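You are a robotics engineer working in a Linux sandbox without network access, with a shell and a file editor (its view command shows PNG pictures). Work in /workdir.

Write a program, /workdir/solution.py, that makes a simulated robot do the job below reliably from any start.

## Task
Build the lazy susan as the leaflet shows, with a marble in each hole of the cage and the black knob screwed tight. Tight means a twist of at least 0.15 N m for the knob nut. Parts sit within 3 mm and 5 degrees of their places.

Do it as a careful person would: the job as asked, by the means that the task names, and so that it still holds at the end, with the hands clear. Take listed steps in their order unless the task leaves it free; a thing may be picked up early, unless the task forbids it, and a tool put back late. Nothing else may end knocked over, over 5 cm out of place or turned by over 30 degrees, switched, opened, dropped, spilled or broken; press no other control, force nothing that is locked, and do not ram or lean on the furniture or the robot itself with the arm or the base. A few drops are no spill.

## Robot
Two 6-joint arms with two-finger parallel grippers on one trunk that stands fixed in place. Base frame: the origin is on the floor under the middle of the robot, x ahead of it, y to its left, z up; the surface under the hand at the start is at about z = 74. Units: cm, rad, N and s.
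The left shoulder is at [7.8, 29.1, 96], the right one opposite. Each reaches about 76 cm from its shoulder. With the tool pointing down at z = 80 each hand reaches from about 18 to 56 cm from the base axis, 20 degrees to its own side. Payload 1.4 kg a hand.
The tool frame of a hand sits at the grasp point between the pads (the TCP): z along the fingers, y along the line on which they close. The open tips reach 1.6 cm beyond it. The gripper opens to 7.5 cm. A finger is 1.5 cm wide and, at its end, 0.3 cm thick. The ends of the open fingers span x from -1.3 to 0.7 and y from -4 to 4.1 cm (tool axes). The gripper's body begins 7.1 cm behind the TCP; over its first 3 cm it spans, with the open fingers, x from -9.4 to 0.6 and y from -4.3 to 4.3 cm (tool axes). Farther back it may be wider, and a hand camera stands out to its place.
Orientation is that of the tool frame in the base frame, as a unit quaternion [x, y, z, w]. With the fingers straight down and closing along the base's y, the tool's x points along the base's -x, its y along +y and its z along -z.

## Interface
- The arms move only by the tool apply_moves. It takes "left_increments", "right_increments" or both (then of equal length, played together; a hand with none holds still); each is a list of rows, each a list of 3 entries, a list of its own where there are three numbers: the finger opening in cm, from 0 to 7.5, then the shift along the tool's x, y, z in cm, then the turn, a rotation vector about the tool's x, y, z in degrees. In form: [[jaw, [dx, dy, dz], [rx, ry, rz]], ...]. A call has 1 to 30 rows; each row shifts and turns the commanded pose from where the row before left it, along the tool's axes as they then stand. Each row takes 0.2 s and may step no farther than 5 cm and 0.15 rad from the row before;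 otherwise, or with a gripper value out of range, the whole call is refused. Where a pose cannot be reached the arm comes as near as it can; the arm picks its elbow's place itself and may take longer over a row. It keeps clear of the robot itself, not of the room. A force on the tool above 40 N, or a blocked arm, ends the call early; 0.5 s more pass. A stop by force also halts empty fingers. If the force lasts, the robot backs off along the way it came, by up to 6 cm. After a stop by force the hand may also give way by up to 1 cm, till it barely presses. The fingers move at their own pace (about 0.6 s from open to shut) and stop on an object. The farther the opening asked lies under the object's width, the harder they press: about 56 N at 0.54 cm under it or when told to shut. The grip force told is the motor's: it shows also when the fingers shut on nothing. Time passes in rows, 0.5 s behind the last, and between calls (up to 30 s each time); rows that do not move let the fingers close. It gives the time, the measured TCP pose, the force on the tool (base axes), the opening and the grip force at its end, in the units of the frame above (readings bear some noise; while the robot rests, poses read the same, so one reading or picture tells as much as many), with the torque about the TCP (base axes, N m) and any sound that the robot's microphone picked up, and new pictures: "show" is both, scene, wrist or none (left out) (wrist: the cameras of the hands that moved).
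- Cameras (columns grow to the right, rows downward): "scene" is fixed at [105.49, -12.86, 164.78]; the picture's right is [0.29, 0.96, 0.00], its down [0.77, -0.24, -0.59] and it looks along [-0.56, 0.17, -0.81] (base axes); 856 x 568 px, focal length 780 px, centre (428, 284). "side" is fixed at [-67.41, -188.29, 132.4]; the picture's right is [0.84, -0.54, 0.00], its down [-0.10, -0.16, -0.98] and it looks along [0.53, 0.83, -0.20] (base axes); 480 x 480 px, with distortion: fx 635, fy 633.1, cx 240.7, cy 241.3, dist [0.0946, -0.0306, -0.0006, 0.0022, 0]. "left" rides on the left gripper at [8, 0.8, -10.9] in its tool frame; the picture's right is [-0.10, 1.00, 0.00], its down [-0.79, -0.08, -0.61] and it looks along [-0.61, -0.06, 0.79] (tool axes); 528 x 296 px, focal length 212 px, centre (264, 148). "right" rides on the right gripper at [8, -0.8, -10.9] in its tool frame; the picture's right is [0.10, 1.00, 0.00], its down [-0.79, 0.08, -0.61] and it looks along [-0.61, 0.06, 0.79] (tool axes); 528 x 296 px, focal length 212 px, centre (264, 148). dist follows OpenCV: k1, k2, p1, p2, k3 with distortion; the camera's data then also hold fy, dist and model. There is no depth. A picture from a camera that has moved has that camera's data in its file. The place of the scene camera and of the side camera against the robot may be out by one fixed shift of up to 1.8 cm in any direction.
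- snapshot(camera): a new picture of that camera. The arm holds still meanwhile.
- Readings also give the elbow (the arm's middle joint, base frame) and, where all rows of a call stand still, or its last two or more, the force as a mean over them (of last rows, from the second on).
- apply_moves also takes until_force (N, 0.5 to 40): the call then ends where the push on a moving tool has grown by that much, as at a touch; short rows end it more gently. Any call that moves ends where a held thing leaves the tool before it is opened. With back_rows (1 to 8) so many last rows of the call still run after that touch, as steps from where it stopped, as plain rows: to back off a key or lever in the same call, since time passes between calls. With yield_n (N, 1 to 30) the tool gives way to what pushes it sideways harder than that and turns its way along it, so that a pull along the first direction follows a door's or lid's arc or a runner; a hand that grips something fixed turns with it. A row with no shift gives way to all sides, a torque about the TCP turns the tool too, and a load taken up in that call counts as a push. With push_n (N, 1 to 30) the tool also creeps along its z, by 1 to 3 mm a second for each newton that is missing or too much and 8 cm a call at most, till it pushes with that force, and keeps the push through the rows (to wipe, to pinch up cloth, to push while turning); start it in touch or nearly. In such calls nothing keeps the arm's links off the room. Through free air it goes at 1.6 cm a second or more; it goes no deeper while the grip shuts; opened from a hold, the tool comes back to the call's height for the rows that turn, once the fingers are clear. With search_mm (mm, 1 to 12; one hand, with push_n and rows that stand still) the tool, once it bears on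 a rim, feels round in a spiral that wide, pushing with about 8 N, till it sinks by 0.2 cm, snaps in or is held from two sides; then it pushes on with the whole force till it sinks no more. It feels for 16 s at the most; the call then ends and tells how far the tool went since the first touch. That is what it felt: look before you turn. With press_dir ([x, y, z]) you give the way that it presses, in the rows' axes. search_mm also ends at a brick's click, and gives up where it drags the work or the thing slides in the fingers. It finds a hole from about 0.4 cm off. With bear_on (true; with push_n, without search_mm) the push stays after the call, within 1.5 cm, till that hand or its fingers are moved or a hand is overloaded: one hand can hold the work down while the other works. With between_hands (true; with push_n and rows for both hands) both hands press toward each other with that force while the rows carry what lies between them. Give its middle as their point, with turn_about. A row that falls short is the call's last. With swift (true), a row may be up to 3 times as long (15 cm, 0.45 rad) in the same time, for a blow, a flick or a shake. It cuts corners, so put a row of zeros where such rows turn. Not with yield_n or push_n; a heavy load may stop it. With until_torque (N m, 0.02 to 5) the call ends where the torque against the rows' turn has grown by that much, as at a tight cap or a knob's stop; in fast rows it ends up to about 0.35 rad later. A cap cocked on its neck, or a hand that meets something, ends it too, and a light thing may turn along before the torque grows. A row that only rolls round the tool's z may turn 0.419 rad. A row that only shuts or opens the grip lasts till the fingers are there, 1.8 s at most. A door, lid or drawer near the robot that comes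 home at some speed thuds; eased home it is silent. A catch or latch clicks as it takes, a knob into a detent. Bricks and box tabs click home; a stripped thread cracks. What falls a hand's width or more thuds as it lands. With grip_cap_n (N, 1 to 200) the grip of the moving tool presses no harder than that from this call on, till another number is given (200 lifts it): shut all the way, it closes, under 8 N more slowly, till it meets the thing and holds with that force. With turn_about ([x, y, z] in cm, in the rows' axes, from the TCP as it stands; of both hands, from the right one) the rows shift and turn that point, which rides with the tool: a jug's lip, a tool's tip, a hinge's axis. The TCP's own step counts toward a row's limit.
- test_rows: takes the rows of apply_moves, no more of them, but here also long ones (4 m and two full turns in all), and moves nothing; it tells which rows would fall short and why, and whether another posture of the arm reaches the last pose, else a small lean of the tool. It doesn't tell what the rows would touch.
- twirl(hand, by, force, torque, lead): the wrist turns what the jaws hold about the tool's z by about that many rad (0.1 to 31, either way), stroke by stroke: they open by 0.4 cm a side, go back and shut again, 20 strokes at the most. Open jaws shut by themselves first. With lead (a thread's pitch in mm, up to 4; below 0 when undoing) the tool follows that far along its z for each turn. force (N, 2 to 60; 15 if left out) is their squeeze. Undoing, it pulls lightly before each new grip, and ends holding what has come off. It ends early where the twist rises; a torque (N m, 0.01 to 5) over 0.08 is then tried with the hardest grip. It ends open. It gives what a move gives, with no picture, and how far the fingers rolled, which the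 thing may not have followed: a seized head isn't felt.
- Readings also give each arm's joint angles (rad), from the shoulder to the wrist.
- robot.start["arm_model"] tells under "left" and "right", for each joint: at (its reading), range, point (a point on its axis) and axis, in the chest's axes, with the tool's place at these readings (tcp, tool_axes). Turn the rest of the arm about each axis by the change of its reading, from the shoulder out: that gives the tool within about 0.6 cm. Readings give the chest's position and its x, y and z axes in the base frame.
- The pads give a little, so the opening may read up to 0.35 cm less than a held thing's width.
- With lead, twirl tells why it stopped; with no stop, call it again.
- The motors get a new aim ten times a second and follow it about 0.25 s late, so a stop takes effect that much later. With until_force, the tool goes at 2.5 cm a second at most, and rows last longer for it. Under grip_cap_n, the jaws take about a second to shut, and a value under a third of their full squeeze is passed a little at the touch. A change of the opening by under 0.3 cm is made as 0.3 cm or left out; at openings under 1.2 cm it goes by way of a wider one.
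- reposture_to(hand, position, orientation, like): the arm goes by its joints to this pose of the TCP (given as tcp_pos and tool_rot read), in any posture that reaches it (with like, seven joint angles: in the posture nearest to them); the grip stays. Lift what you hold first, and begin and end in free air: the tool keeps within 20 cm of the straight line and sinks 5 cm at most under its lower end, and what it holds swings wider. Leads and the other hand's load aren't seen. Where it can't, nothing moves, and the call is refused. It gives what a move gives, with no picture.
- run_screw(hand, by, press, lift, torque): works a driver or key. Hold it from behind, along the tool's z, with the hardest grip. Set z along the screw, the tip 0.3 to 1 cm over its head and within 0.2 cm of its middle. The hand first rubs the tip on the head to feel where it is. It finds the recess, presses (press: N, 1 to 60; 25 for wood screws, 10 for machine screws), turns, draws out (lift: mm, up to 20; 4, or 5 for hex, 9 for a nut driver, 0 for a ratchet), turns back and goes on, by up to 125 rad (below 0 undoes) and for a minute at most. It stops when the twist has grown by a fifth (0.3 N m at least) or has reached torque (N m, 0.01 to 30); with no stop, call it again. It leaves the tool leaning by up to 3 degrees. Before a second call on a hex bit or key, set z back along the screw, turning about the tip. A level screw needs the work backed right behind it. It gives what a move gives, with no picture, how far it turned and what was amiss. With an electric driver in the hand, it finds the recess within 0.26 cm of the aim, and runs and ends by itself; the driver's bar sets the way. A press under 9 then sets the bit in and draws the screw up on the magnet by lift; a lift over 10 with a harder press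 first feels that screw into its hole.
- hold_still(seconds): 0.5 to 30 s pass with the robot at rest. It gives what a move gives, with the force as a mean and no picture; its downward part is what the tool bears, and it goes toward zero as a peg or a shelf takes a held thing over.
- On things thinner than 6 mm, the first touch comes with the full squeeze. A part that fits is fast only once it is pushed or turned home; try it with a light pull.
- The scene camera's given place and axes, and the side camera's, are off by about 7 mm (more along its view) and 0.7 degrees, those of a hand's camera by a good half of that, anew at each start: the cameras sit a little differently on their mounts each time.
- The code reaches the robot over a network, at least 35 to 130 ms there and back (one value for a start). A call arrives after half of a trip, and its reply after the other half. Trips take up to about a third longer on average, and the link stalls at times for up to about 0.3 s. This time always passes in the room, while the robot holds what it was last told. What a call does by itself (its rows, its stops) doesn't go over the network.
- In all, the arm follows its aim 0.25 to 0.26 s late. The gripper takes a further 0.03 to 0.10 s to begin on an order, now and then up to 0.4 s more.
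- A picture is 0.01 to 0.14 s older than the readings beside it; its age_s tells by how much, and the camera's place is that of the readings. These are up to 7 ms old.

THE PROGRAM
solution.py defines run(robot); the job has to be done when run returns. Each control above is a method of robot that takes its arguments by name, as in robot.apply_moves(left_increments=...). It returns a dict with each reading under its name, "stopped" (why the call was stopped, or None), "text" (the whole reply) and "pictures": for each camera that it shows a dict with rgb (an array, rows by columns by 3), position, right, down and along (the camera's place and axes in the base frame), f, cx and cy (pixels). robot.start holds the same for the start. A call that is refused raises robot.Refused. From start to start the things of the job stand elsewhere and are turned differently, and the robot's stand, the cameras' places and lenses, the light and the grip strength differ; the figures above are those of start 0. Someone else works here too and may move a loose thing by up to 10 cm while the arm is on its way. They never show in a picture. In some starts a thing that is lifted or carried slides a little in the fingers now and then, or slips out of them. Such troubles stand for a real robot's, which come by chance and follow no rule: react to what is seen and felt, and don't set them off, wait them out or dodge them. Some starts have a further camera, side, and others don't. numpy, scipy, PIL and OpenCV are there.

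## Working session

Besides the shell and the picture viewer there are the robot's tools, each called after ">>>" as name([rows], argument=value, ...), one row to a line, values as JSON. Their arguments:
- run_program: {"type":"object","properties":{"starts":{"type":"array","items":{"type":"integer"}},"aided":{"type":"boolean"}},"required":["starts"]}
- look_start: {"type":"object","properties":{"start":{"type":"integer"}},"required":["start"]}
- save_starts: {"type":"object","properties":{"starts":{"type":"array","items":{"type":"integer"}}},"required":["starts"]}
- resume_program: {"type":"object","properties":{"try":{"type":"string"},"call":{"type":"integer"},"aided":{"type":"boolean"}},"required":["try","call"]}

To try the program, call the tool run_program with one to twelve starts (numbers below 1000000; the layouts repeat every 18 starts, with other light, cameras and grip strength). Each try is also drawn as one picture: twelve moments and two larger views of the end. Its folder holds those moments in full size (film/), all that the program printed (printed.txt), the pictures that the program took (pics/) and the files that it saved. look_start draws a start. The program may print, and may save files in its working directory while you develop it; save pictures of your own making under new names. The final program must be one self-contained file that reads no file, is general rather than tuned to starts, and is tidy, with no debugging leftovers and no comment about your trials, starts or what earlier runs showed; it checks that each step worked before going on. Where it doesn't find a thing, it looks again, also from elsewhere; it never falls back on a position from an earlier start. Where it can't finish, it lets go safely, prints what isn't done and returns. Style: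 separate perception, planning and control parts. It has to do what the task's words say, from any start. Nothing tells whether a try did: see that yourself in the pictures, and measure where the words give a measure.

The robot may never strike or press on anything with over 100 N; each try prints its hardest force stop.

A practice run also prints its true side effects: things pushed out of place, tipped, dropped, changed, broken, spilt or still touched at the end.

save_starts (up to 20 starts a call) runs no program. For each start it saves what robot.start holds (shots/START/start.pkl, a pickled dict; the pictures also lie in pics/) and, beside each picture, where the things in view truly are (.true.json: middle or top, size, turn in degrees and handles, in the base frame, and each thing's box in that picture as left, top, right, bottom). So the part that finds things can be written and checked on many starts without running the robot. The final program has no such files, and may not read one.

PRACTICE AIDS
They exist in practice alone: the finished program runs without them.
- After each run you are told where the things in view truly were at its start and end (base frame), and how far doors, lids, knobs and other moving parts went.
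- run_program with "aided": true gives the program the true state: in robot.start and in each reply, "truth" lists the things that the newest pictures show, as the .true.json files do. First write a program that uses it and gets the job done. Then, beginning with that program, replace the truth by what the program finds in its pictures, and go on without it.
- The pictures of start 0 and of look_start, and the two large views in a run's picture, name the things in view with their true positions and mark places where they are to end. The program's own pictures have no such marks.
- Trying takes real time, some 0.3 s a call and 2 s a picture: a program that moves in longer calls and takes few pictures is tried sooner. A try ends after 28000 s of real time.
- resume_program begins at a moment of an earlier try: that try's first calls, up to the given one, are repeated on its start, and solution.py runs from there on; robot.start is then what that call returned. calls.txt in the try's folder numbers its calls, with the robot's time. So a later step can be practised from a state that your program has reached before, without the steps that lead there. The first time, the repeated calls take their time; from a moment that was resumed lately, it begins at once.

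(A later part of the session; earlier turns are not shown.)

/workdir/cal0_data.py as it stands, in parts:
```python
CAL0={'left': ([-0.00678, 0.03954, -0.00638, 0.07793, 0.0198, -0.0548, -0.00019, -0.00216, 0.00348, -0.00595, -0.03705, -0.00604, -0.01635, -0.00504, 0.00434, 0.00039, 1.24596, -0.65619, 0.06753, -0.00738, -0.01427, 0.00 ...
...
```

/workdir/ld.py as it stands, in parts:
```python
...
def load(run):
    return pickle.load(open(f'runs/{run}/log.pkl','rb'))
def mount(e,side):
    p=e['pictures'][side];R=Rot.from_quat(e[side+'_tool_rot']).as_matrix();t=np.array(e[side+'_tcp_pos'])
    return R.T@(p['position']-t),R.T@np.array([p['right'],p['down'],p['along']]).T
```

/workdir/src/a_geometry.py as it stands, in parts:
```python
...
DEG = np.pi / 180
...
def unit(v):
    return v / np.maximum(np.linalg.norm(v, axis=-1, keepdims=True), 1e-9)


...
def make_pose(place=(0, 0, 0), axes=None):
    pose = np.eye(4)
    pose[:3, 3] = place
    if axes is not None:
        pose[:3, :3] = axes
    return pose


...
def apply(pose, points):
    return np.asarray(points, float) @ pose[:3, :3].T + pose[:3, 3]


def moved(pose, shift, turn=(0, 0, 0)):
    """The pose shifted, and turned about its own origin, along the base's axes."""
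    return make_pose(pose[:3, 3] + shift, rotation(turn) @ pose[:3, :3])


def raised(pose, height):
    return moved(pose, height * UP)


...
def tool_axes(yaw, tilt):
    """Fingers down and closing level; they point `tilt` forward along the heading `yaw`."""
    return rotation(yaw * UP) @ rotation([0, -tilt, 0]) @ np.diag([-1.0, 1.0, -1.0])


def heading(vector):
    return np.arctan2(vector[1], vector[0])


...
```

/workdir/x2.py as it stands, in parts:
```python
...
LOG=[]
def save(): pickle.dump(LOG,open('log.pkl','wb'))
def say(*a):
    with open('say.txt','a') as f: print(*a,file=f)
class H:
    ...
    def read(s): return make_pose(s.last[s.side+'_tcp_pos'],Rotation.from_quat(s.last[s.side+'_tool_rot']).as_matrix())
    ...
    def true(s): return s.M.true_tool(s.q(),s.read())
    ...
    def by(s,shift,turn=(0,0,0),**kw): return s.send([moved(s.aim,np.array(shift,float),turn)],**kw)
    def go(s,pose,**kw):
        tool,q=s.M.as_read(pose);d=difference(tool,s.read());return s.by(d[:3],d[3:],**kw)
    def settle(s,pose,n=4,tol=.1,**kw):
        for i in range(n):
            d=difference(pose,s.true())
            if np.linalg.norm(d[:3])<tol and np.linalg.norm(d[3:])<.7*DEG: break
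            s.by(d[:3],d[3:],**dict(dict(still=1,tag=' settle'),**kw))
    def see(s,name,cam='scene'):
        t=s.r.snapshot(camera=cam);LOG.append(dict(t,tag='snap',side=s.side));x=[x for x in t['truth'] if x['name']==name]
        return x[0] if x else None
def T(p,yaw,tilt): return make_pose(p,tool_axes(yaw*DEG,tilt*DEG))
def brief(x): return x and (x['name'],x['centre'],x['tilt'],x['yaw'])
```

```bash
cd /workdir && ls runs; cut -c1-200 $(ls -d runs/* | tail -1)/say.txt
```

```text
002_start0
003_start0
003_start10
003_start6
004_start0
005_start0
006_start0
away t 2.4 p [24.64 40.11 99.97] lag [-0.36  0.13 -0.06] ql [-0.44  0.09  0.12  0.49  0.61  0.78] F [-4.3, -1.3, -2.3] w 7.5 
 t 6.6 p [53.58 -1.6  88.08] lag [-0.42 -0.1   0.09] ql [-0.04 -0.81  1.11  0.05 -0.6  -0.08] F [-8.4, -4.6, -0.3] w 7.5 
 t 7.7 p [59.84  1.9  86.55] lag [0.91 0.68 0.63] ql [-0.04  1.88 -4.15 -0.46 -0.64 -0.13] F [-1.7, -2.2, 0.7] w 4.0 
 t 9.3 p [57.18  0.34 79.4 ] lag [-0.43 -0.07  0.03] ql [ 0.12 -0.57  0.83  0.49 -0.15 -0.22] F [2.8, 1.0, 0.7] w 4.0 
 settle t 10.3 p [58.58  0.94 80.12] lag [-0.33 -0.24  0.14] ql [ 0.01 -0.79  0.98  0.5   0.14 -0.25] F [-11.1, -5.5, 0.8] w 4.0 
 settle t 11.4 p [58.76  1.19 80.06] lag [-0.07 -0.15  0.2 ] ql [ 0.03 -0.08 -0.45  0.91  0.38 -0.19] F [-11.7, -7.1, 1.6] w 4.0 
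 settle t 12.4 p [58.25  0.89 79.21] lag [-0.33 -0.35 -0.59] ql [ 0.01  0.21  0.5   0.45  0.44 -0.16] F [2.4, 1.4, -3.1] w 4.0 
 settle t 13.4 p [58.67  1.23 80.07] lag [-0.16 -0.23 -0.51] ql [-0.04  0.13  0.68 -0.2   0.23 -0.17] F [10.8, 6.1, -2.8] w 4.0 
shut t 15.2 p [58.51  1.14 79.97] lag [-0.32 -0.32 -0.61] ql [-0.03 -0.02  1.05 -0.05  0.26 -0.14] F [10.9, 5.8, -0.2] w 0.73 
 t 16.9 p [58.54  1.19 84.71] lag [-0.31 -0.35 -0.87] ql [-0.11 -0.25  2.04 -0.58  0.07 -0.14] F [-6.1, -4.0, -6.3] w 0.73 
 t 20.7 p [34.88 -2.55 84.65] lag [-0.95 -0.85 -0.86] ql [-0.31  0.53  0.12  2.72 -1.16 -0.85] F [4.6, 4.1, -6.3] w 0.74 
 t 23.3 p [35.11 -2.34 80.24] lag [-0.77 -0.6  -0.36] ql [-0.1  -0.06 -0.01  2.5  -0.73 -0.41] F [0.8, -1.3, -1.7] w 0.74 
 t 25.0 p [35.63 -1.86 80.53] lag [-0.23 -0.12 -0.07] ql [-0.08 -0.05 -0.03  0.71 -0.58 -0.53] F [-1.3, -0.6, 0.4] w 4.04 
 t 26.6 p [33.17 -3.23 92.26] lag [ 0.42  0.39 -0.15] ql [-0.27  0.38  0.48 -2.21 -0.74 -0.83] F [1.2, -0.2, -2.9] w 4.04 
('turntable base', [35.0, -2.5, 78.8], 0, 115.0)
 t 30.5 p [ 59.92 -37.38  88.59] lag [0.35 0.   0.43] ql [ 0.05 -0.33 -0.   -0.77 -0.02  0.04] F [-10.2, 1.4, -0.3] w 4.04 
 t 31.7 p [ 65.64 -37.23  83.96] lag [ 0.48 -0.22  0.39] ql [-0.08  0.14 -0.71 -0.56  0.18 -0.28] F [-10.2, 0.5, 0.1] w 4.04 
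 t 33.1 p [ 65.05 -37.05  78.57] lag [ 0.02 -0.27  0.36] ql [-0.09  0.47 -2.05  2.19  0.44 -0.55] F [0.2, 0.0, 2.8] w 4.04 
 settle t 34.2 p [ 65.42 -37.    78.31] lag [-0.04 -0.27  0.07] ql [-0.03  0.78 -2.12  2.25  0.66 -0.71] F [4.8, -0.9, 0.3] w 4.04 
 settle t 35.2 p [ 65.31 -36.88  78.  ] lag [-0.23 -0.15 -0.54] ql [ 0.04  0.96 -1.12  1.3   0.61 -0.54] F [0.0, -1.2, -2.0] w 4.04 
 settle t 36.2 p [ 65.95 -37.04  78.84] lag [ 0.23 -0.19 -0.29] ql [ 0.03  1.1  -1.54  0.54  0.63 -0.17] F [-0.4, 0.1, -3.2] w 4.04 
 settle t 37.3 p [ 65.55 -36.96  78.69] lag [ 0.27 -0.15 -0.2 ] ql [ 0.03  0.73 -0.84 -0.19  0.54  0.1 ] F [11.3, -1.1, -3.0] w 4.04 
at t 38.3 p [ 65.55 -36.96  78.7 ] lag [ 0.27 -0.15 -0.19] ql [ 0.03  0.72 -0.85 -0.17  0.54  0.1 ] F [10.5, -1.4, -2.7] w 4.04 
shut t 40.2 p [ 65.49 -37.    78.81] lag [ 0.21 -0.19 -0.08] ql [-0.04  0.82 -1.47  0.72  0.44  0.16] F [-4.9, 0.5, 0.6] w 1.87 
('bush', [65.5, -37.0, 77.4], 1, -90.0)
 t 41.8 p [ 65.5  -37.03  82.42] lag [ 0.22 -0.21 -0.45] ql [-0.06  1.15 -1.2   0.12  0.39  0.03] F [1.2, 1.3, -3.1] w 1.87 
 t 43.3 p [ 57.06 -37.1   89.48] lag [-0.14 -0.22 -0.32] ql [-0.2   0.56 -0.5   0.75  0.25  0.27] F [6.9, -0.1, 0.2] w 1.87 
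('bush', [57.0, -37.0, 88.2], 1, -90.0)
 t 47.1 p [35.03 -2.66 88.62] lag [-0.11 -0.37 -0.19] ql [-0.47 -0.03  0.18  0.61 -0.63 -0.75] F [-3.6, -3.5, -0.9] w 1.87 
 settle t 48.2 p [34.95 -2.62 88.45] lag [-0.16 -0.49 -0.25] ql [-0.54 -0.11  0.33  0.7  -0.71 -1.04] F [-3.2, -3.3, -0.7] w 1.87 
 settle t 49.2 p [34.97 -2.42 88.49] lag [-0.18 -0.41 -0.26] ql [-0.44  0.02  0.15  0.83 -0.76 -1.06] F [-4.4, -5.2, -0.2] w 1.87 
 settle t 50.2 p [35.07 -2.38 88.56] lag [-0.11 -0.28 -0.2 ] ql [-0.41  0.1   0.    0.67 -0.74 -0.73] F [1.4, 0.3, 0.6] w 1.87 
 settle t 51.3 p [35.07 -2.41 88.54] lag [-0.04 -0.19 -0.15] ql [-0.33  0.12  0.01  0.36 -0.54 -0.41] F [2.5, 0.7, 1.1] w 1.87 
 settle t 52.3 p [35.   -2.42 88.49] lag [-0.04 -0.11 -0.16] ql [-0.22  0.14  0.1   0.08 -0.4  -0.15] F [1.6, 1.6, 0.2] w 1.87 
 settle t 53.4 p [35.04 -2.46 88.5 ] lag [-0.   -0.06 -0.16] ql [-0.19  0.16  0.14 -0.14 -0.27  0.18] F [0.1, 0.1, -0.7] w 1.87 
hover t 54.2 p [35.04 -2.46 88.5 ] lag [-0.   -0.06 -0.16] ql [-0.19  0.16  0.14 -0.14 -0.27  0.18] F [0.2, 0.3, 0.3] w 1.87 
('bush', [35.1, -2.5, 87.4], 0, -43.0)
--- repeat approach
up t 55.9 p [34.81 -2.57 89.62] lag [-0.23 -0.19 -0.02] ql [-0.25 -0.02 -0.33  1.27 -0.65  0.06] F [0.2, 0.7, 2.6] w 1.87 
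rep t 57.5 p [34.83 -2.59 88.57] lag [-0.21 -0.2  -0.09] ql [-0.19 -0.04 -0.07  0.88 -0.46 -0.05] F [0.1, 0.2, 2.7] w 1.87 
up t 59.1 p [34.73 -2.61 89.58] lag [-0.31 -0.23 -0.06] ql [-0.24 -0.26  0.12  0.91 -0.78 -0.15] F [-1.2, -1.3, 1.9] w 1.87 
rep t 60.8 p [34.83 -2.6  88.54] lag [-0.21 -0.21 -0.12] ql [-0.18 -0.11  0.14  0.6  -0.43 -0.09] F [-0.2, -0.2, 2.4] w 1.88 
up t 62.4 p [34.83 -2.48 89.74] lag [-0.21 -0.1   0.1 ] ql [-0.05 -0.14 -0.37  1.16 -0.38 -0.08] F [-0.8, -0.6, 2.7] w 1.88 
rep t 64.0 p [34.82 -2.59 88.63] lag [-0.23 -0.2  -0.03] ql [-0.14 -0.04 -0.3   1.26 -0.41 -0.13] F [-0.4, -0.1, 2.4] w 1.88 
up t 65.7 p [34.77 -2.58 89.58] lag [-0.27 -0.2  -0.06] ql [-0.18 -0.19  0.06  0.84 -0.6  -0.15] F [-0.3, -0.5, 3.6] w 1.88 
rep t 67.4 p [34.81 -2.63 88.6 ] lag [-0.23 -0.23 -0.06] ql [-0.23 -0.25  0.18  0.66 -0.56 -0.1 ] F [0.1, 0.7, 3.4] w 1.87 
--- small steps
[0.1, 0, 0] t 68.4 p [34.93 -2.74 88.56] lag [-0.21 -0.35 -0.1 ] ql [-0.37 -0.25  0.21  0.8  -0.53 -0.09] F [-2.0, -0.2, 1.1] w 1.87 
[0.1, 0, 0] t 69.4 p [34.94 -2.77 88.38] lag [-0.31 -0.37 -0.28] ql [-0.25 -0.14  0.47  0.6  -0.36  0.13] F [-3.6, -2.5, 0.2] w 1.87 
[0.1, 0, 0] t 70.5 p [35.07 -2.75 88.41] lag [-0.28 -0.35 -0.25] ql [-0.25 -0.11  0.35  0.67 -0.33  0.22] F [-4.4, -3.6, -0.6] w 1.87 
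[0.1, 0, 0] t 71.5 p [35.17 -2.83 88.45] lag [-0.27 -0.43 -0.21] ql [-0.34 -0.31  0.55  0.56 -0.3   0.24] F [-4.4, -3.3, -0.4] w 1.87 
[0.1, 0, 0] t 72.5 p [35.33 -2.82 88.46] lag [-0.21 -0.42 -0.21] ql [-0.4  -0.21  0.42  0.58 -0.33  0.2 ] F [-5.9, -3.3, -0.2] w 1.87 
[0.1, 0, 0] t 73.5 p [35.47 -2.94 88.44] lag [-0.17 -0.55 -0.23] ql [-0.53 -0.34  0.66  0.42 -0.27  0.04] F [-5.2, -3.4, -0.9] w 1.87 
[-0.1, 0, 0] t 74.7 p [35.43 -2.79 88.48] lag [-0.11 -0.4  -0.19] ql [-0.41 -0.08  0.24  0.6  -0.23  0.04] F [-3.4, -2.6, -1.0] w 1.87 
[-0.1, 0, 0] t 75.7 p [35.37 -2.76 88.49] lag [-0.07 -0.37 -0.18] ql [-0.47 -0.03  0.19  0.52 -0.38 -0.02] F [1.4, 0.3, 0.6] w 1.87 
[-0.1, 0, 0] t 76.7 p [35.22 -2.8  88.41] lag [-0.12 -0.4  -0.26] ql [-0.43  0.02  0.25  0.56 -0.33 -0.1 ] F [3.1, 3.0, -0.4] w 1.87 
[-0.1, 0, 0] t 77.7 p [35.1  -2.77 88.32] lag [-0.15 -0.37 -0.35] ql [-0.38  0.19  0.22  0.55 -0.41 -0.26] F [5.0, 3.7, 0.0] w 1.87 
[-0.1, 0, 0] t 78.8 p [34.99 -2.78 88.29] lag [-0.16 -0.38 -0.38] ql [-0.41  0.26  0.16  0.65 -0.5  -0.37] F [4.9, 2.3, 0.1] w 1.87 
[-0.1, 0, 0] t 79.8 p [34.79 -2.77 88.27] lag [-0.26 -0.37 -0.39] ql [-0.34  0.1   0.41  0.5  -0.61 -0.42] F [4.5, 3.1, -0.3] w 1.87 
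[-0.1, 0, 0] t 80.8 p [34.68 -2.77 88.29] lag [-0.27 -0.37 -0.37] ql [-0.35  0.13  0.27  0.72 -0.69 -0.52] F [5.2, 3.7, -0.4] w 1.87 
[-0.1, 0, 0] t 81.9 p [34.68 -2.77 88.29] lag [-0.17 -0.37 -0.37] ql [-0.47  0.27  0.09  0.75 -0.76 -0.61] F [4.4, 3.3, -1.3] w 1.87 
[0, 0.1, 0] t 82.9 p [34.61 -2.68 88.26] lag [-0.24 -0.38 -0.4 ] ql [-0.34  0.23  0.19  0.77 -0.58 -0.5 ] F [2.3, 2.3, -1.6] w 1.87 
[0, 0.1, 0] t 83.9 p [34.6  -2.67 88.26] lag [-0.25 -0.47 -0.4 ] ql [-0.42  0.01  0.52  0.53 -0.59 -0.61] F [2.9, 0.7, -2.1] w 1.87 
[0, 0.1, 0] t 84.9 p [34.52 -2.57 88.27] lag [-0.33 -0.47 -0.39] ql [-0.33 -0.12  0.65  0.52 -0.54 -0.53] F [-1.1, -2.7, -1.8] w 1.87 
[0, 0.1, 0] t 86.0 p [34.56 -2.48 88.36] lag [-0.29 -0.48 -0.3 ] ql [-0.44 -0.19  0.53  0.67 -0.71 -0.59] F [-3.0, -3.0, -0.4] w 1.87 
[0, 0.1, 0] t 87.0 p [34.54 -2.39 88.37] lag [-0.31 -0.49 -0.29] ql [-0.42 -0.25  0.57  0.68 -0.7  -0.58] F [-2.6, -4.2, -0.3] w 1.87 
[0, 0.1, 0] t 88.0 p [34.5  -2.22 88.35] lag [-0.35 -0.42 -0.31] ql [-0.29 -0.19  0.55  0.64 -0.63 -0.47] F [-3.4, -5.9, 0.1] w 1.87 
[0, -0.1, 0] t 89.1 p [34.55 -2.27 88.37] lag [-0.3  -0.37 -0.29] ql [-0.32 -0.16  0.54  0.48 -0.67 -0.37] F [-0.5, 0.0, -0.6] w 1.87 
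[0, -0.1, 0] t 90.1 p [34.61 -2.31 88.38] lag [-0.24 -0.31 -0.28] ql [-0.26  0.02  0.28  0.59 -0.5  -0.26] F [0.2, -0.8, -0.7] w 1.87 
[0, -0.1, 0] t 91.2 p [34.65 -2.4  88.38] lag [-0.2  -0.3  -0.28] ql [-0.29  0.09  0.19  0.61 -0.52 -0.29] F [2.8, 3.0, 0.5] w 1.87 
[0, -0.1, 0] t 92.2 p [34.71 -2.47 88.36] lag [-0.14 -0.27 -0.3 ] ql [-0.3   0.2   0.15  0.47 -0.43 -0.17] F [2.9, 3.0, -0.4] w 1.87 
[0, -0.1, 0] t 93.2 p [34.68 -2.57 88.32] lag [-0.17 -0.27 -0.34] ql [-0.23  0.27  0.1   0.57 -0.3  -0.03] F [3.8, 4.3, -1.1] w 1.87 
[0, -0.1, 0] t 94.3 p [34.72 -2.73 88.23] lag [-0.13 -0.33 -0.43] ql [-0.35  0.51 -0.08  0.8  -0.34 -0.09] F [3.4, 4.3, -0.9] w 1.87 
[0, -0.1, 0] t 95.3 p [34.69 -2.77 88.24] lag [-0.16 -0.27 -0.42] ql [-0.24  0.53 -0.13  0.81 -0.24  0.1 ] F [4.1, 4.5, -0.6] w 1.87 
[0, -0.1, 0] t 96.3 p [34.62 -2.93 88.27] lag [-0.23 -0.33 -0.4 ] ql [-0.23  0.32  0.07  0.81 -0.24  0.11] F [3.7, 4.7, -0.1] w 1.87 
[0, 0, 0.1] t 97.4 p [34.71 -3.02 88.26] lag [-0.14 -0.42 -0.51] ql [-0.39  0.33  0.44  0.25 -0.17  0.19] F [2.7, 3.7, -0.9] w 1.87 
[0, 0, 0.1] t 98.4 p [34.72 -3.01 88.29] lag [-0.13 -0.41 -0.58] ql [-0.39  0.42  0.5   0.1  -0.17  0.19] F [0.9, 0.9, -2.6] w 1.87 
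[0, 0, 0.1] t 99.4 p [34.79 -2.9  88.58] lag [-0.05 -0.3  -0.38] ql [-0.34  0.26  0.35  0.03 -0.12  0.19] F [1.0, 1.4, -3.2] w 1.87 
[0, 0, 0.1] t 100.4 p [34.82 -2.91 88.63] lag [-0.02 -0.31 -0.43] ql [-0.38  0.34  0.39 -0.08 -0.15  0.15] F [0.4, 1.2, -4.0] w 1.87 
[0, 0, 0.1] t 101.5 p [34.88 -2.76 88.81] lag [ 0.04 -0.17 -0.35] ql [-0.34  0.33  0.36 -0.4  -0.26  0.15] F [-0.8, -0.3, -3.6] w 1.87 
[0, 0, 0.1] t 102.5 p [34.97 -2.76 88.89] lag [ 0.13 -0.17 -0.37] ql [-0.42  0.42  0.34 -0.57 -0.27  0.07] F [0.9, 0.9, -4.1] w 1.87 
[0, 0, -0.1] t 103.5 p [34.98 -2.75 88.91] lag [ 0.14 -0.16 -0.25] ql [-0.42  0.33  0.14 -0.29 -0.27  0.07] F [-0.5, 0.8, -4.3] w 1.87 
[0, 0, -0.1] t 104.5 p [34.93 -2.72 88.9 ] lag [ 0.09 -0.13 -0.16] ql [-0.33  0.21  0.06 -0.09 -0.21  0.14] F [4.1, 3.4, -1.1] w 1.87 
[0, 0, -0.1] t 105.6 p [34.92 -2.72 88.87] lag [ 0.08 -0.13 -0.09] ql [-0.32  0.13 -0.01  0.07 -0.21  0.15] F [1.9, 1.3, 0.1] w 1.87 
[0, 0, -0.1] t 106.6 p [34.87 -2.77 88.78] lag [ 0.03 -0.18 -0.08] ql [-0.29  0.08 -0.06  0.34 -0.12  0.19] F [1.1, 2.0, 1.6] w 1.87 
[0, 0, -0.1] t 107.6 p [34.78 -2.77 88.72] lag [-0.06 -0.18 -0.04] ql [-0.21 -0.02 -0.09  0.59 -0.15  0.17] F [1.0, 0.9, 1.3] w 1.87 
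[0, 0, -0.1] t 108.7 p [34.7  -2.93 88.56] lag [-0.14 -0.33 -0.1 ] ql [-0.29 -0.12  0.06  0.82 -0.17  0.13] F [0.2, 0.0, 1.9] w 1.87 
[0, 0, -0.1] t 109.7 p [34.68 -2.95 88.46] lag [-0.16 -0.35 -0.1 ] ql [-0.27 -0.26  0.29  0.59 -0.13  0.1 ] F [0.4, 0.3, 2.0] w 1.87 
[0, 0, -0.1] t 110.8 p [34.69 -2.95 88.37] lag [-0.16 -0.35 -0.1 ] ql [-0.27 -0.26  0.29  0.59 -0.13  0.1 ] F [-0.5, 0.0, 2.5] w 1.87 
 settle t 111.8 p [35.01 -2.51 88.39] lag [-0.15 -0.36 -0.2 ] ql [-0.22 -0.06  0.23  0.6   0.16  0.46] F [-3.9, -4.2, -1.0] w 1.87 
 settle t 112.8 p [35.06 -2.57 88.43] lag [-0.09 -0.43 -0.27] ql [-0.28  0.03  0.27  0.51  0.26  0.23] F [0.8, 2.0, 0.5] w 1.87 
 settle t 113.9 p [35.03 -2.53 88.43] lag [-0.05 -0.46 -0.34] ql [-0.26  0.14  0.27  0.46  0.4   0.06] F [-0.5, -0.8, -1.4] w 1.87 
 settle t 114.9 p [35.01 -2.52 88.46] lag [-0.04 -0.47 -0.37] ql [-0.33  0.21  0.24  0.5   0.25 -0.1 ] F [3.4, 3.2, -1.1] w 1.87 
 settle t 115.9 p [35.01 -2.52 88.46] lag [-0.03 -0.49 -0.41] ql [-0.41  0.29  0.2   0.53  0.1  -0.26] F [2.6, 2.6, -1.6] w 1.87 
 settle t 116.9 p [34.89 -2.47 88.44] lag [-0.14 -0.46 -0.47] ql [-0.26  0.22  0.47  0.3   0.07 -0.4 ] F [5.3, 3.6, -0.6] w 1.87 
 settle t 118.0 p [34.95 -2.53 88.46] lag [-0.19 -0.48 -0.51] ql [-0.31  0.09  0.76  0.04 -0.13 -0.57] F [2.1, 2.2, -1.7] w 1.87 
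 settle t 119.0 p [35.3  -2.19 88.9 ] lag [ 0.12 -0.18 -0.11] ql [-0.34  0.07  0.16 -0.17 -0.26 -0.66] F [-3.4, -2.7, -0.9] w 1.87 
hover t 119.8 p [35.31 -2.19 88.91] lag [ 0.13 -0.18 -0.1 ] ql [-0.35  0.08  0.13 -0.15 -0.26 -0.67] F [-3.5, -3.3, -1.9] w 1.87 
('bush', [35.3, -2.2, 87.8], 1, -42.0)
```

```bash
cd /workdir && sed -n 28,42p runs/006_start0/calls.txt | cut -c1-150; cat > e5.py <<'EOF'
def run(robot):
    try:
        R=H(robot,'right');R.jaw=0
        def hover(off,z):
            base=R.see('turntable base');b=R.see('bush');t=R.true();say(brief(base),brief(b))
            P=np.r_[np.array(base['centre'][:2])+off,83.6+2.75+z]+t[:3,3]-b['centre']
            R.settle(T(P,40,36),n=5,tol=.05,tag=' s');return P
        for off in ([0,0],[.15,0],[0,.25],[-.35,0]):
            say('== plain',off);P=hover(off,.2)
            for k in range(3): R.by([0,0,-.25],still=1,tag='down')
            say(brief(R.see('bush')))
            R.by([0,0,1.2],step=.4,still=1,tag='up')
        for off in ([.1,0],[.3,0],[0,-.4],[-.3,.3]):
            say('== search',off);P=hover(off,.2)
            down=(R.true()[:3,:3].T@[0,0,-1]).tolist()
            R.by([0,0,0],still=1,tag='search',push_n=8,search_mm=6,press_dir=down)
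            say(R.last['text'][R.last['text'].find('chest axes')+60:],'|',R.last['text'][:120].replace('\n',' '))
            say(brief(R.see('bush')),brief(R.see('turntable base')))
            R.aim=R.read();R.by([0,0,0],still=2,tag='rest')
            R.by([0,0,P[2]+.8-R.true()[2,3]],step=.5,still=1,tag='up')
    finally: save()
EOF
cat src/a_geometry.py src/c_arm.py cal0_data.py x2.py e5.py > solution.py && python3 -c "import solution"
```

```text
28 43.4 s snapshot
29 47.1 s apply_moves
30 48.2 s apply_moves
31 49.2 s apply_moves
32 50.2 s apply_moves
33 51.3 s apply_moves
34 52.3 s apply_moves
35 53.4 s apply_moves
36 54.2 s apply_moves
37 54.3 s snapshot
38 55.9 s apply_moves
39 57.5 s apply_moves
40 59.1 s apply_moves
41 60.8 s apply_moves
42 62.4 s apply_moves
```

>>> resume_program(try="006_start0", call=36, aided=true)

```text
start 0: the program ran to its end; ended at 201 s after 90 calls; force stops 0; side effects: susan bush is still touched; picture: runs/007_start0/film.png
truly, at the start (base frame, cm): turntable base middle [58.5, 1.1, 78.8], turned 116.0 degrees; bush middle [65.5, -37.0, 77.3], turned -90.0 degrees; marble cage middle [62.0, -25.0, 75.6], turned -90.0 degrees; marble middle [39.0, -21.0, 75.1], turned -37.0 degrees; marble middle [50.5, -24.8, 75.9], turned 180.0 degrees; marble middle [46.9, -29.3, 76.2], turned 177.0 degrees; marble middle [46.4, -8.0, 75.1], turned -118.0 degrees; marble middle [45.7, -20.0, 75.9], turned 170.0 degrees; marble middle [37.2, -30.7, 75.1], turned 83.0 degrees; turntable top middle [54.4, 31.0, 76.2], turned -80.0 degrees; thick washer middle [58.0, -37.0, 75.0], turned -90.0 degrees; knob nut middle [44.1, -36.5, 76.6], turned 71.0 degrees; yellow t-shirt middle [51.7, -58.6, 76.3], its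 own corners (two of the hem, then the upper outer ends) [[53.7, -67.5, 74.2], [59.6, -60.5, 75.5], [60.5, -53.1, 75.1], [41.6, -62.1, 74.1]], the middle of its top edge [55.0, -47.9, 75.4], 24% lying open; turntable tray middle [54.4, 31.0, 74.7], turned -80.0 degrees; marble tray middle [56.5, -28.5, 75.0], turned -90.0 degrees
truly, at the end (base frame, cm): turntable base middle [34.7, -3.2, 78.8], turned 115.0 degrees; bush middle [34.5, -3.5, 86.4], turned -40.0 degrees; marble cage middle [62.0, -25.0, 75.6], turned -90.0 degrees; marble middle [39.0, -21.0, 75.1], turned -37.0 degrees; marble middle [50.5, -24.8, 75.9], turned 180.0 degrees; marble middle [46.9, -29.3, 76.2], turned 177.0 degrees; marble middle [46.4, -8.0, 75.1], turned -118.0 degrees; marble middle [45.7, -20.0, 75.9], turned 170.0 degrees; marble middle [37.2, -30.7, 75.1], turned 83.0 degrees; turntable top middle [54.4, 31.0, 76.2], turned -80.0 degrees; thick washer middle [58.0, -37.0, 75.0], turned -90.0 degrees; knob nut middle [44.1, -36.5, 76.6], turned 71.0 degrees; marble tray middle [56.5, -28.5, 75.0], turned -90.0 degrees; brown carton back bottom flap middle [38.4, -9.5, 49.1], turned to 0.0 degrees (shut 90.0, open 0.0); turntable tray middle [54.4, 31.0, 74.7], turned -80.0 degrees; brown carton right bottom flap middle [38.8, -13.0, 48.4], turned to -0.0 degrees (shut 90.0, open 0.0)
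truly, parts that move: brown carton back wall turns from 90 (shut) to 0 (open) degrees: 178 at the start, 178 to 178 on the way, 178 at the end; brown carton left wall turns from 90 (shut) to 0 (open) degrees: 2 at the start, 2 to 2 on the way, 2 at the end; brown carton back bottom flap turns from 90 (shut) to 0 (open) degrees: 0 at the start, 0 to 0 on the way, 0 at the end; brown carton front bottom flap turns from 90 (shut) to 0 (open) degrees: 0 at the start, 0 to 0 on the way, 0 at the end; brown carton right bottom flap turns from 90 (shut) to 0 (open) degrees: -0 at the start, -0 to -0 on the way, -0 at the end; brown carton left bottom flap turns from 90 (shut) to 0 (open) degrees: 0 at the start, 0 to 0 on the way, 0 at the end
```

```bash
cd /workdir && grep -v '^ s' $(ls -d runs/* | tail -1)/say.txt | sed 's/ql \[[^]]*\]//' | cut -c1-420
```

```text
== plain [0, 0]
('turntable base', [35.0, -2.5, 78.8], 0, 115.0) ('bush', [35.1, -2.5, 87.4], 0, -43.0)
down t 60.7 p [35.05 -2.55 87.57] lag [ 0.18 -0.22  0.15]  F [1.0, 0.7, 0.0] w 1.88 
down t 61.7 p [34.94 -2.57 87.28] lag [ 0.07 -0.24  0.11]  F [2.7, 2.2, 0.5] w 1.87 
down t 62.7 p [34.97 -2.57 87.18] lag [ 0.1  -0.24  0.26]  F [-0.1, -0.3, 2.0] w 1.88 
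('bush', [35.0, -2.6, 86.1], 0, -42.0)
up t 64.5 p [35.01 -2.43 87.91] lag [ 0.15 -0.1  -0.2 ]  F [0.2, 0.9, -3.9] w 1.88 
== plain [0.15, 0]
('turntable base', [35.0, -2.5, 78.8], 0, 115.0) ('bush', [35.1, -2.5, 86.9], 0, -42.0)
down t 71.0 p [34.92 -2.41 87.23] lag [-0.06 -0.36 -0.03]  F [2.2, 1.7, 0.2] w 1.87 
down t 72.1 p [34.98 -2.39 87.15] lag [-0.   -0.34  0.14]  F [0.4, 0.3, 2.6] w 1.87 
down t 73.1 p [34.95 -2.37 86.84] lag [-0.03 -0.32  0.07]  F [-1.3, -2.4, 1.6] w 1.87 
('bush', [35.0, -2.5, 85.8], 0, -42.0)
up t 74.9 p [35.15 -2.19 87.87] lag [ 0.18 -0.15 -0.08]  F [0.2, 0.9, -4.0] w 1.87 
== plain [0, 0.25]
('turntable base', [35.0, -2.5, 78.8], 0, 115.0) ('bush', [35.2, -2.3, 86.7], 1, -42.0)
down t 81.3 p [34.89 -2.17 87.4 ] lag [-0.11 -0.11  0.2 ]  F [-0.1, -0.3, 4.3] w 1.87 
down t 82.3 p [35.03 -2.14 87.32] lag [ 0.03 -0.08  0.37]  F [-1.5, -1.9, 10.2] w 1.87 
down t 83.3 p [35.13 -1.95 87.32] lag [0.14 0.11 0.62]  F [-1.4, -2.8, 11.7] w 1.87 
('bush', [35.2, -1.9, 86.4], 1, -42.0)
up t 85.1 p [35.03 -2.13 87.63] lag [ 0.03 -0.07 -0.26]  F [0.4, 0.5, -4.6] w 1.87 
== plain [-0.35, 0]
('turntable base', [35.0, -2.5, 78.8], 0, 115.0) ('bush', [35.0, -2.2, 86.5], 0, -42.0)
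down t 91.5 p [34.56 -2.52 87.39] lag [-0.1  -0.17  0.1 ]  F [0.0, -0.7, 3.1] w 1.87 
down t 92.5 p [34.72 -2.42 87.37] lag [ 0.07 -0.07  0.32]  F [0.6, -1.3, 7.9] w 1.87 
down t 93.5 p [34.92 -2.49 87.06] lag [ 0.27 -0.13  0.25]  F [0.1, 0.7, 2.7] w 1.87 
('bush', [34.9, -2.5, 86.0], 1, -43.0)
up t 95.3 p [34.81 -2.55 87.8 ] lag [ 0.16 -0.2  -0.2 ]  F [0.3, 0.3, -3.8] w 1.87 
== search [0.1, 0]
('turntable base', [35.0, -2.5, 78.8], 0, 115.0) ('bush', [34.8, -2.6, 86.6], 1, -43.0)
search t 110.3 p [35.03 -2.44 79.95] lag [-0.17 -0.16 -8.04]  F [-0.4, -0.3, 2.3] w 1.87 
0]] | time_s: 110.3 left_tcp_pos: [25.23, 40.78, 99.81] left_tool_rot: [-0.2, 0.979, 0.008, 0.043] left_ft_force: [-0.2, -0.5,
('bush', [35.0, -2.5, 78.8], 0, -42.0) ('turntable base', [35.0, -2.5, 78.8], 0, 115.0)
rest t 111.8 p [35.03 -2.44 79.94] lag [ 0.    0.   -0.01]  F [-1.1, -0.3, 2.4] w 1.87 
up t 116.2 p [35.13 -2.3  88.19] lag [ 0.21  0.06 -0.2 ]  F [0.1, 0.8, -3.7] w 1.87 
== search [0.3, 0]
('turntable base', [35.0, -2.5, 78.8], 0, 115.0) ('bush', [35.2, -2.4, 87.0], 0, -42.0)
search t 141.6 p [35.1  -2.48 79.93] lag [-0.26 -0.04 -7.9 ]  F [2.4, 1.4, -0.1] w 1.87 
0]] | time_s: 141.6 left_tcp_pos: [25.25, 40.78, 99.81] left_tool_rot: [-0.2, 0.979, 0.007, 0.044] left_ft_force: [0.0, 0.8, 0
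('bush', [35.0, -2.5, 78.8], 1, -40.0) ('turntable base', [35.1, -2.5, 78.8], 0, 115.0)
rest t 143.1 p [35.11 -2.49 79.93] lag [ 0.01 -0.01  0.  ]  F [1.4, 1.0, -2.1] w 1.87 
up t 147.7 p [34.92 -2.44 87.96] lag [-0.07 -0.03 -0.42]  F [0.1, -0.2, -3.8] w 1.87 
== search [0, -0.4]
('turntable base', [35.0, -2.5, 78.8], 0, 115.0) ('bush', [35.0, -2.5, 86.8], 1, -40.0)
search t 165.7 p [35.16 -2.55 80.1 ] lag [-0.21  0.27 -8.11]  F [0.2, 0.6, 1.9] w 1.87 
0]] | time_s: 165.7 left_tcp_pos: [25.25, 40.78, 99.81] left_tool_rot: [-0.199, 0.979, 0.007, 0.044] left_ft_force: [0.1, 0.2,
('bush', [35.1, -2.6, 79.0], 1, -40.0) ('turntable base', [35.0, -2.5, 78.8], 0, 115.0)
rest t 167.2 p [35.16 -2.56 80.1 ] lag [ 0.   -0.01  0.  ]  F [-0.4, 0.5, 1.4] w 1.87 
up t 171.4 p [35.03 -2.54 88.06] lag [-0.03 -0.06 -0.29]  F [0.3, -0.1, -4.6] w 1.87 
== search [-0.3, 0.3]
('turntable base', [35.0, -2.5, 78.8], 0, 115.0) ('bush', [35.0, -2.6, 86.9], 1, -40.0)
search t 195.0 p [34.89 -3.09 80.29] lag [ 0.11 -0.89 -7.54]  F [-2.5, -1.1, 1.9] w 1.86 
0]] | time_s: 195.0 left_tcp_pos: [25.22, 40.8, 99.82] left_tool_rot: [-0.199, 0.979, 0.007, 0.044] left_ft_force: [-0.2, 0.9,
('bush', [34.8, -3.0, 79.2], 0, -40.0) ('turntable base', [34.8, -3.0, 78.8], 0, 115.0)
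rest t 196.4 p [34.87 -3.09 80.28] lag [-0.02  0.   -0.01]  F [1.1, 0.6, 2.2] w 1.86 
up t 200.8 p [34.48 -3.42 87.5 ] lag [-0.33 -0.4  -0.87]  F [0.3, 0.4, -3.8] w 1.86 
```

```bash
cd /workdir
python3 - <<'EOF'
import pickle
L=pickle.load(open('/workdir/runs/007_start0/log.pkl','rb'))
for e in L:
    if e['tag']=='search': print([l for l in e['text'].split('\n') if not l.startswith(('left_','right_','chest','time'))], [k for k in e if not k.startswith(('left_','right_','chest','time'))])
EOF
cat >> x2.py <<'EOF'
def G(p,yaw,tilt,z=1.0,x=-.05):
    t=T(p,yaw,tilt);return make_pose(apply(t,[-x,0,-z]),t[:3,:3])
def extra(rep): return [l for l in rep['text'].split('\n') if not l.startswith(('left_','right_','chest','time','right j','left j'))]
def things(h,name,cam):
    t=h.r.snapshot(camera=cam);LOG.append(dict(t,tag='snap',side=h.side));return [x for x in t['truth'] if x['name']==name]
def look(h,eye,at):
    d=unit(np.array(at,float)-eye);yaw=heading(d);tilt=np.arccos(-d[2])-37.6*DEG
    R=tool_axes(yaw,tilt);h.go(make_pose(np.array(eye,float)-R@h.M.mount[:3,3],R),still=1,show='wrist',tag='look')
def pick(h,p,yaw,tilt,jaw,name,z=1.0,lift=4):
    g=G(p,yaw,tilt,z);h.go(moved(g,np.array([0,0,7.])),jaw=jaw,still=1,show='wrist',tag='pre '+name);h.go(raised(g,2),still=1);h.settle(raised(g,2),n=2,tol=.2);h.by([0,0,0],show='wrist',tag='near '+name)
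    h.go(raised(g,.3),step=.6,still=1);h.settle(g,n=3,tol=.12,tag=' s');h.by([0,0,0],jaw=0,still=3,tag='shut '+name,show='wrist');say(brief(h.see(name,h.side)))
    h.by([0,0,lift],step=1,still=1,show='wrist',tag='lifted '+name);say(brief(h.see(name,h.side)))
def over(h,name,zc,yaw,tilt,off=(0,0),other=None):
    for k in range(2):
        b=h.see(name,h.side);base=h.see('turntable base');t=h.true()
        P=np.r_[np.array(base['centre'][:2])+off,zc+(2 if k==0 else 0)]
        Rn=tool_axes(yaw*DEG,tilt*DEG);goal=make_pose(P+Rn@t[:3,:3].T@(t[:3,3]-b['centre']),Rn)
        if k==0: h.by([0,0,goal[2,3]+1-t[2,3]]);h.go(goal,step=2,still=1)
        h.settle(goal,n=5,tol=.06,tag=' s');h.by([0,0,0],show='wrist',tag='hover '+name);say(brief(h.see(name,h.side)),brief(base))
        if other: h.see(name,other.side)
def search(h,name,n=8,mm=6):
    h.by([0,0,0],still=1,tag='search '+name,push_n=n,search_mm=mm,press_dir=(h.true()[:3,:3].T@[0,0,-1]).tolist(),show='wrist');say(extra(h.last))
    h.aim=h.read();say(brief(h.see(name,h.side)),brief(h.see('turntable base')))
def release(h,jaw,name,up=9):
    h.by([0,0,0],jaw=jaw,still=3,tag='open');h.by([0,0,up],step=1.5,still=1,show='wrist',tag='off '+name);say(brief(h.see(name,h.side)))
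EOF
cat > e6.py <<'EOF'
def run(robot):
    try:
        R=H(robot,'right');R.jaw=0;L=H(robot,'left');B=np.array([35,-2.5,0])
        look(L,np.array([25.,14,92]),B+[0,0,83])
        over(R,'bush',83.6+2.75+.3,40,36,other=L);search(R,'bush');release(R,4,'bush')
        pick(R,[62,-25,76.15],5,25,6,'marble cage')
        over(R,'marble cage',83.6+1+.3,40,25,other=L)
        R.by([0,0,-1.7],step=.5,still=1,show='wrist',tag='hover2');L.see('bush','left');say(brief(R.see('marble cage','right')))
        search(R,'marble cage');release(R,6,'marble cage')
        R.by([-3,-3,3],still=1,show='both',tag='cage done')
    finally: save()
EOF
cat src/a_geometry.py src/c_arm.py cal0_data.py x2.py e6.py > solution.py && python3 -c "import solution"
cat > show.sh <<'EOF'
#!/bin/bash
grep -v '^ s' $(ls -d /workdir/runs/* | tail -1)/say.txt | grep -v '^ t ' | sed 's/ql \[[^]]*\]//' | cut -c1-${1:-260}
EOF
chmod +x show.sh
```

```text
["right joints allow a turn about the tool's z of: [2.094, -2.094]"] ['stopped', 'text', "right joints allow a turn about the tool's z of", 'truth', 'pictures', 'tag', 'side', 'aim']
["right joints allow a turn about the tool's z of: [2.094, -2.094]", 'the right tool went since the first touch: [-0.01, -0.03, 0.0]'] ['stopped', 'text', "right joints allow a turn about the tool's z of", 'the right tool went since the first touch', 'truth', 'pictures', 'tag', 'side', 'aim']
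["right joints allow a turn about the tool's z of: [2.094, -2.094]"] ['stopped', 'text', "right joints allow a turn about the tool's z of", 'truth', 'pictures', 'tag', 'side', 'aim']
["right joints allow a turn about the tool's z of: [2.094, -2.094]", 'the right tool went since the first touch: [0.07, -0.81, -7.19]'] ['stopped', 'text', "right joints allow a turn about the tool's z of", 'the right tool went since the first touch', 'truth', 'pictures', 'tag', 'side', 'aim']
```

>>> resume_program(try="006_start0", call=36, aided=true)

```text
start 0: the program ran to its end; ended at 130 s after 73 calls; force stops 0; side effects: none; picture: runs/008_start0/film.png
truly, at the start (base frame, cm): turntable base middle [58.5, 1.1, 78.8], turned 116.0 degrees; bush middle [65.5, -37.0, 77.3], turned -90.0 degrees; marble cage middle [62.0, -25.0, 75.6], turned -90.0 degrees; marble middle [39.0, -21.0, 75.1], turned -37.0 degrees; marble middle [50.5, -24.8, 75.9], turned 180.0 degrees; marble middle [46.9, -29.3, 76.2], turned 177.0 degrees; marble middle [46.4, -8.0, 75.1], turned -118.0 degrees; marble middle [45.7, -20.0, 75.9], turned 170.0 degrees; marble middle [37.2, -30.7, 75.1], turned 83.0 degrees; turntable top middle [54.4, 31.0, 76.2], turned -80.0 degrees; thick washer middle [58.0, -37.0, 75.0], turned -90.0 degrees; knob nut middle [44.1, -36.5, 76.6], turned 71.0 degrees; yellow t-shirt middle [51.7, -58.6, 76.3], its own corners (two of the hem, then the upper outer ends) [[53.7, -67.5, 74.2], [59.6, -60.5, 75.5], [60.5, -53.1, 75.1], [41.6, -62.1, 74.1]], the middle of its top edge [55.0, -47.9, 75.4], 24% lying open; turntable tray middle [54.4, 31.0, 74.7], turned -80.0 degrees; marble tray middle [56.5, -28.5, 75.0], turned -90.0 degrees
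truly, at the end (base frame, cm): turntable base middle [35.0, -2.5, 78.8], turned 115.0 degrees; bush middle [37.8, 0.7, 77.0], turned -43.0 degrees; marble cage middle [35.3, -2.8, 78.6], turned -51.0 degrees; marble middle [39.0, -21.0, 75.1], turned -37.0 degrees; marble middle [50.5, -24.8, 75.9], turned 180.0 degrees; marble middle [46.9, -29.3, 76.2], turned 177.0 degrees; marble middle [46.4, -8.0, 75.1], turned -118.0 degrees; marble middle [45.7, -20.0, 75.9], turned 170.0 degrees; marble middle [37.2, -30.7, 75.1], turned 83.0 degrees; turntable top middle [54.4, 31.0, 76.2], turned -80.0 degrees; thick washer middle [58.0, -37.0, 75.0], turned -90.0 degrees; knob nut middle [44.1, -36.5, 76.6], turned 71.0 degrees; marble tray middle [56.5, -28.5, 75.0], turned -90.0 degrees; turntable tray middle [54.4, 31.0, 74.7], turned -80.0 degrees; brown carton left bottom flap middle [38.8, 9.0, 48.8], turned to 0.0 degrees (shut 90.0, open 0.0); brown carton front bottom flap middle [38.4, 5.5, 48.2], turned to 0.0 degrees (shut 90.0, open 0.0)
truly, parts that move: brown carton back bottom flap turns from 90 (shut) to 0 (open) degrees: 0 at the start, 0 to 0 on the way, 0 at the end; brown carton front bottom flap turns from 90 (shut) to 0 (open) degrees: 0 at the start, 0 to 0 on the way, 0 at the end; brown carton left bottom flap turns from 90 (shut) to 0 (open) degrees: 0 at the start, 0 to 0 on the way, 0 at the end; brown carton back wall turns from 90 (shut) to 0 (open) degrees: 178 at the start, 178 to 178 on the way, 178 at the end
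```

```bash
cd /workdir && ./show.sh
```

```text
look t 57.8 p [30.14  4.42 85.57] lag [-0.38  0.83 -0.45]  F [-4.5, 6.5, -0.1] w 7.49 
hover bush t 65.8 p [34.83 -1.98 89.74] lag [ 0.52 -1.54 -0.28]  F [-0.5, -7.2, -2.2] w 1.87 
('bush', [35.0, -2.3, 88.6], 0, -43.0) ('turntable base', [35.0, -2.5, 78.8], 0, 115.0)
hover bush t 71.5 p [34.95 -1.62 88.17] lag [1.16 1.17 1.77]  F [0.8, -6.2, 5.9] w 1.87 
('bush', [35.1, -1.8, 87.2], 2, -42.0) ('turntable base', [35.0, -2.5, 78.8], 0, 115.0)
search bush t 76.4 p [35.29 -1.58 87.44] lag [1.5  1.22 1.02]  F [-0.1, -1.5, 2.1] w 1.87 stopped in row 2 (right hand): it sank and bears again, or is held from two sides; the commanded pose is now the measured one
["right hand out of reach, approached as far as the arm can: row 1, 2 (row 1: the arm would meet the robot's body; short by 0.0 cm and 0.0 rad)", 'the right tool went since the first touch: [0.24, 0.12, -0.76]', 'stopped in row 2 (right hand): it sank and bear
('bush', [35.4, -1.6, 86.4], 2, -42.0) ('turntable base', [35.0, -2.5, 78.8], 0, 115.0)
open t 78.3 p [35.57 -2.25 87.29] lag [ 0.29 -0.67 -0.17]  F [3.8, -2.2, 1.2] w 3.94 
off bush t 79.8 p [35.33 -2.5  90.71] lag [ 0.06 -0.98 -5.7 ]  F [4.0, -1.8, -8.9] w 3.96 
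('bush', [37.9, 0.6, 77.0], 90, -43.0)
pre marble cage t 83.1 p [ 61.62 -23.84  85.13] lag [ 0.17  0.24 -4.59]  F [-12.4, -0.6, -0.1] w 5.95 
near marble cage t 87.4 p [ 61.75 -25.07  79.13] lag [-0.37  0.34 -5.07]  F [-5.9, -0.9, -1.3] w 5.95 
shut marble cage t 92.9 p [ 61.71 -24.98  77.14] lag [-0.09  0.27 -4.48]  F [-12.3, -1.2, 5.7] w 3.69 
('marble cage', [62.0, -24.9, 75.6], 0, -90.0)
lifted marble cage t 94.7 p [ 61.43 -24.99  79.92] lag [-0.37  0.26 -5.68]  F [-1.5, 0.2, -4.8] w 3.69 
('marble cage', [61.7, -25.0, 78.2], 1, -90.0)
hover marble cage t 107.2 p [34.69 -2.53 88.53] lag [-0.46 -1.06 -5.4 ]  F [6.2, 1.1, -1.7] w 3.69 
('marble cage', [35.1, -2.5, 87.0], 0, -56.0) ('turntable base', [35.0, -2.5, 78.8], 0, 115.0)
hover marble cage t 113.7 p [34.62 -2.56 86.39] lag [ 0.58  0.05 -4.8 ]  F [3.0, -1.1, -1.9] w 3.69 
('marble cage', [35.1, -2.5, 84.9], 0, -56.0) ('turntable base', [35.0, -2.5, 78.8], 0, 115.0)
hover2 t 115.7 p [34.44 -2.01 85.27] lag [ 0.39  0.62 -4.21]  F [-1.0, -4.2, 8.2] w 3.69 
('marble cage', [34.8, -1.8, 83.9], 2, -55.0)
search marble cage t 124.2 p [34.35 -2.24 84.29] lag [ 0.3   0.42 -5.21]  F [-6.0, -4.5, 0.5] w 3.69 stopped in row 2 (right hand): it sank and bears again, or is held from two sides; the commanded pose is now the measured one
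['the right tool went since the first touch: [-0.25, -0.18, -1.12]', 'stopped in row 2 (right hand): it sank and bears again, or is held from two sides; the commanded pose is now the measured one']
('marble cage', [34.6, -2.0, 82.8], 3, -53.0) ('turntable base', [35.0, -2.5, 78.8], 0, 115.0)
open t 126.9 p [34.58 -2.8  84.23] lag [ 0.23 -0.57 -0.08]  F [2.6, -3.3, 0.4] w 5.96 
off marble cage t 128.5 p [34.51 -2.95 90.57] lag [ 0.2  -0.82 -2.66]  F [5.6, 0.5, -10.2] w 6.0 
('marble cage', [35.3, -2.8, 78.6], 12, -51.0)
cage done t 129.5 p [34.47 -3.   90.6 ] lag [ 3.16  2.13 -5.63]  F [6.3, 1.8, -9.0] w 5.98 
```

View /workdir/runs/008_start0/film.png

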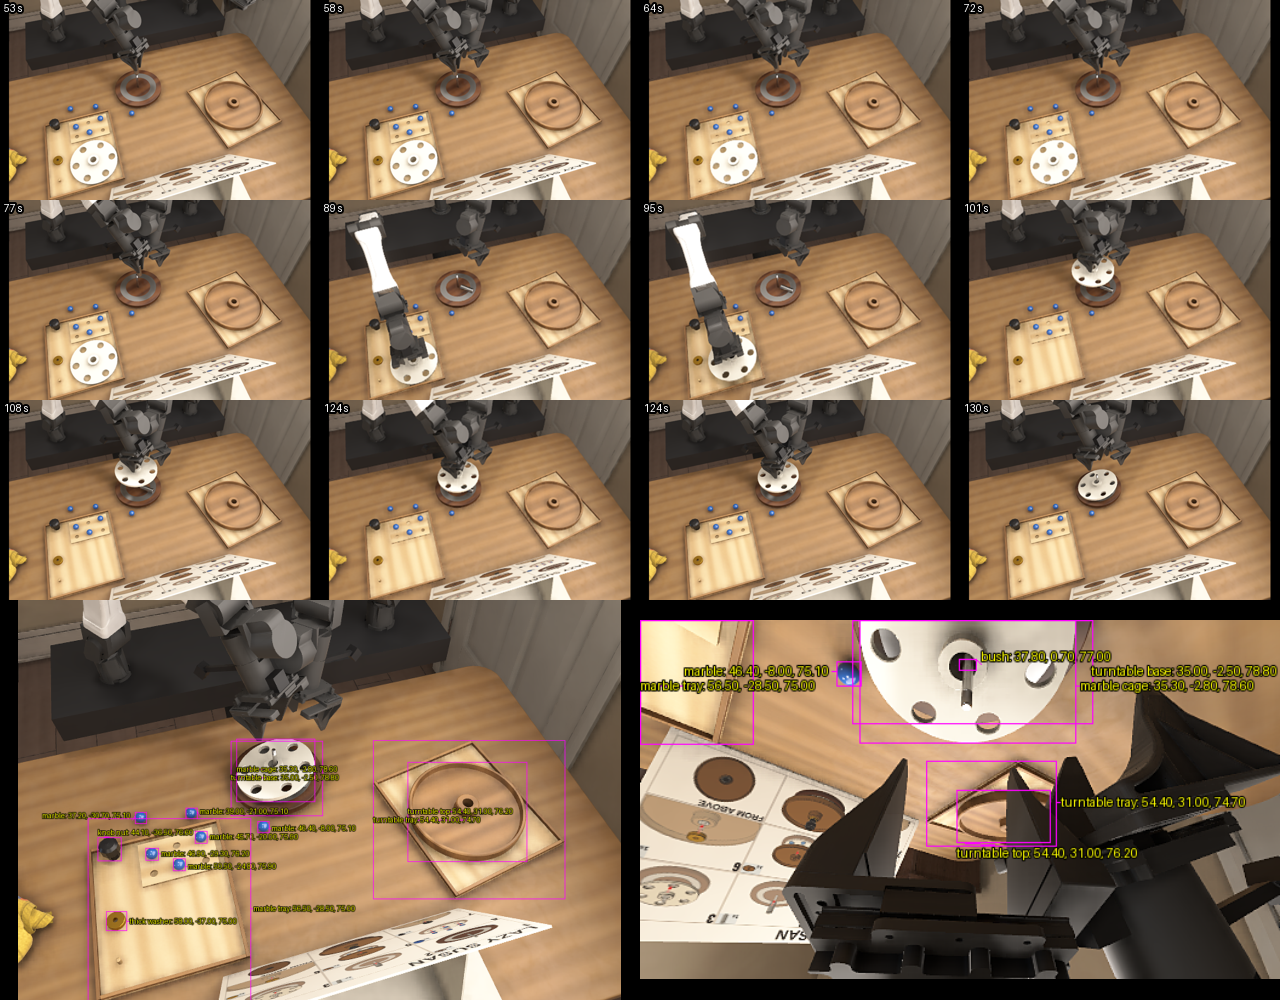

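```bash
cd /workdir
cat > e6.py <<'EOF'
def run(robot):
    try:
        R=H(robot,'right');R.jaw=0;L=H(robot,'left');B=np.array([35,-2.5,0])
        look(L,np.array([22.,25,97]),B+[0,0,88])
        over(R,'bush',83.6+2.75+.3,40,36,other=L);search(R,'bush');release(R,4,'bush')
        pick(R,[62,-25,76.15],5,25,6,'marble cage')
        over(R,'marble cage',83.6+1+.3,40,25,other=L)
        R.by([0,0,-1.9],step=.5,still=1,show='wrist',tag='hover2');L.see('bush','left');say(brief(R.see('marble cage','right')))
        search(R,'marble cage');release(R,6,'marble cage')
        R.by([-3,-3,3],still=1,show='both',tag='cage done')
    finally: save()
EOF
cat src/a_geometry.py src/c_arm.py cal0_data.py x2.py e6.py > solution.py && python3 -c "import solution"
```

```text
(no output)
```

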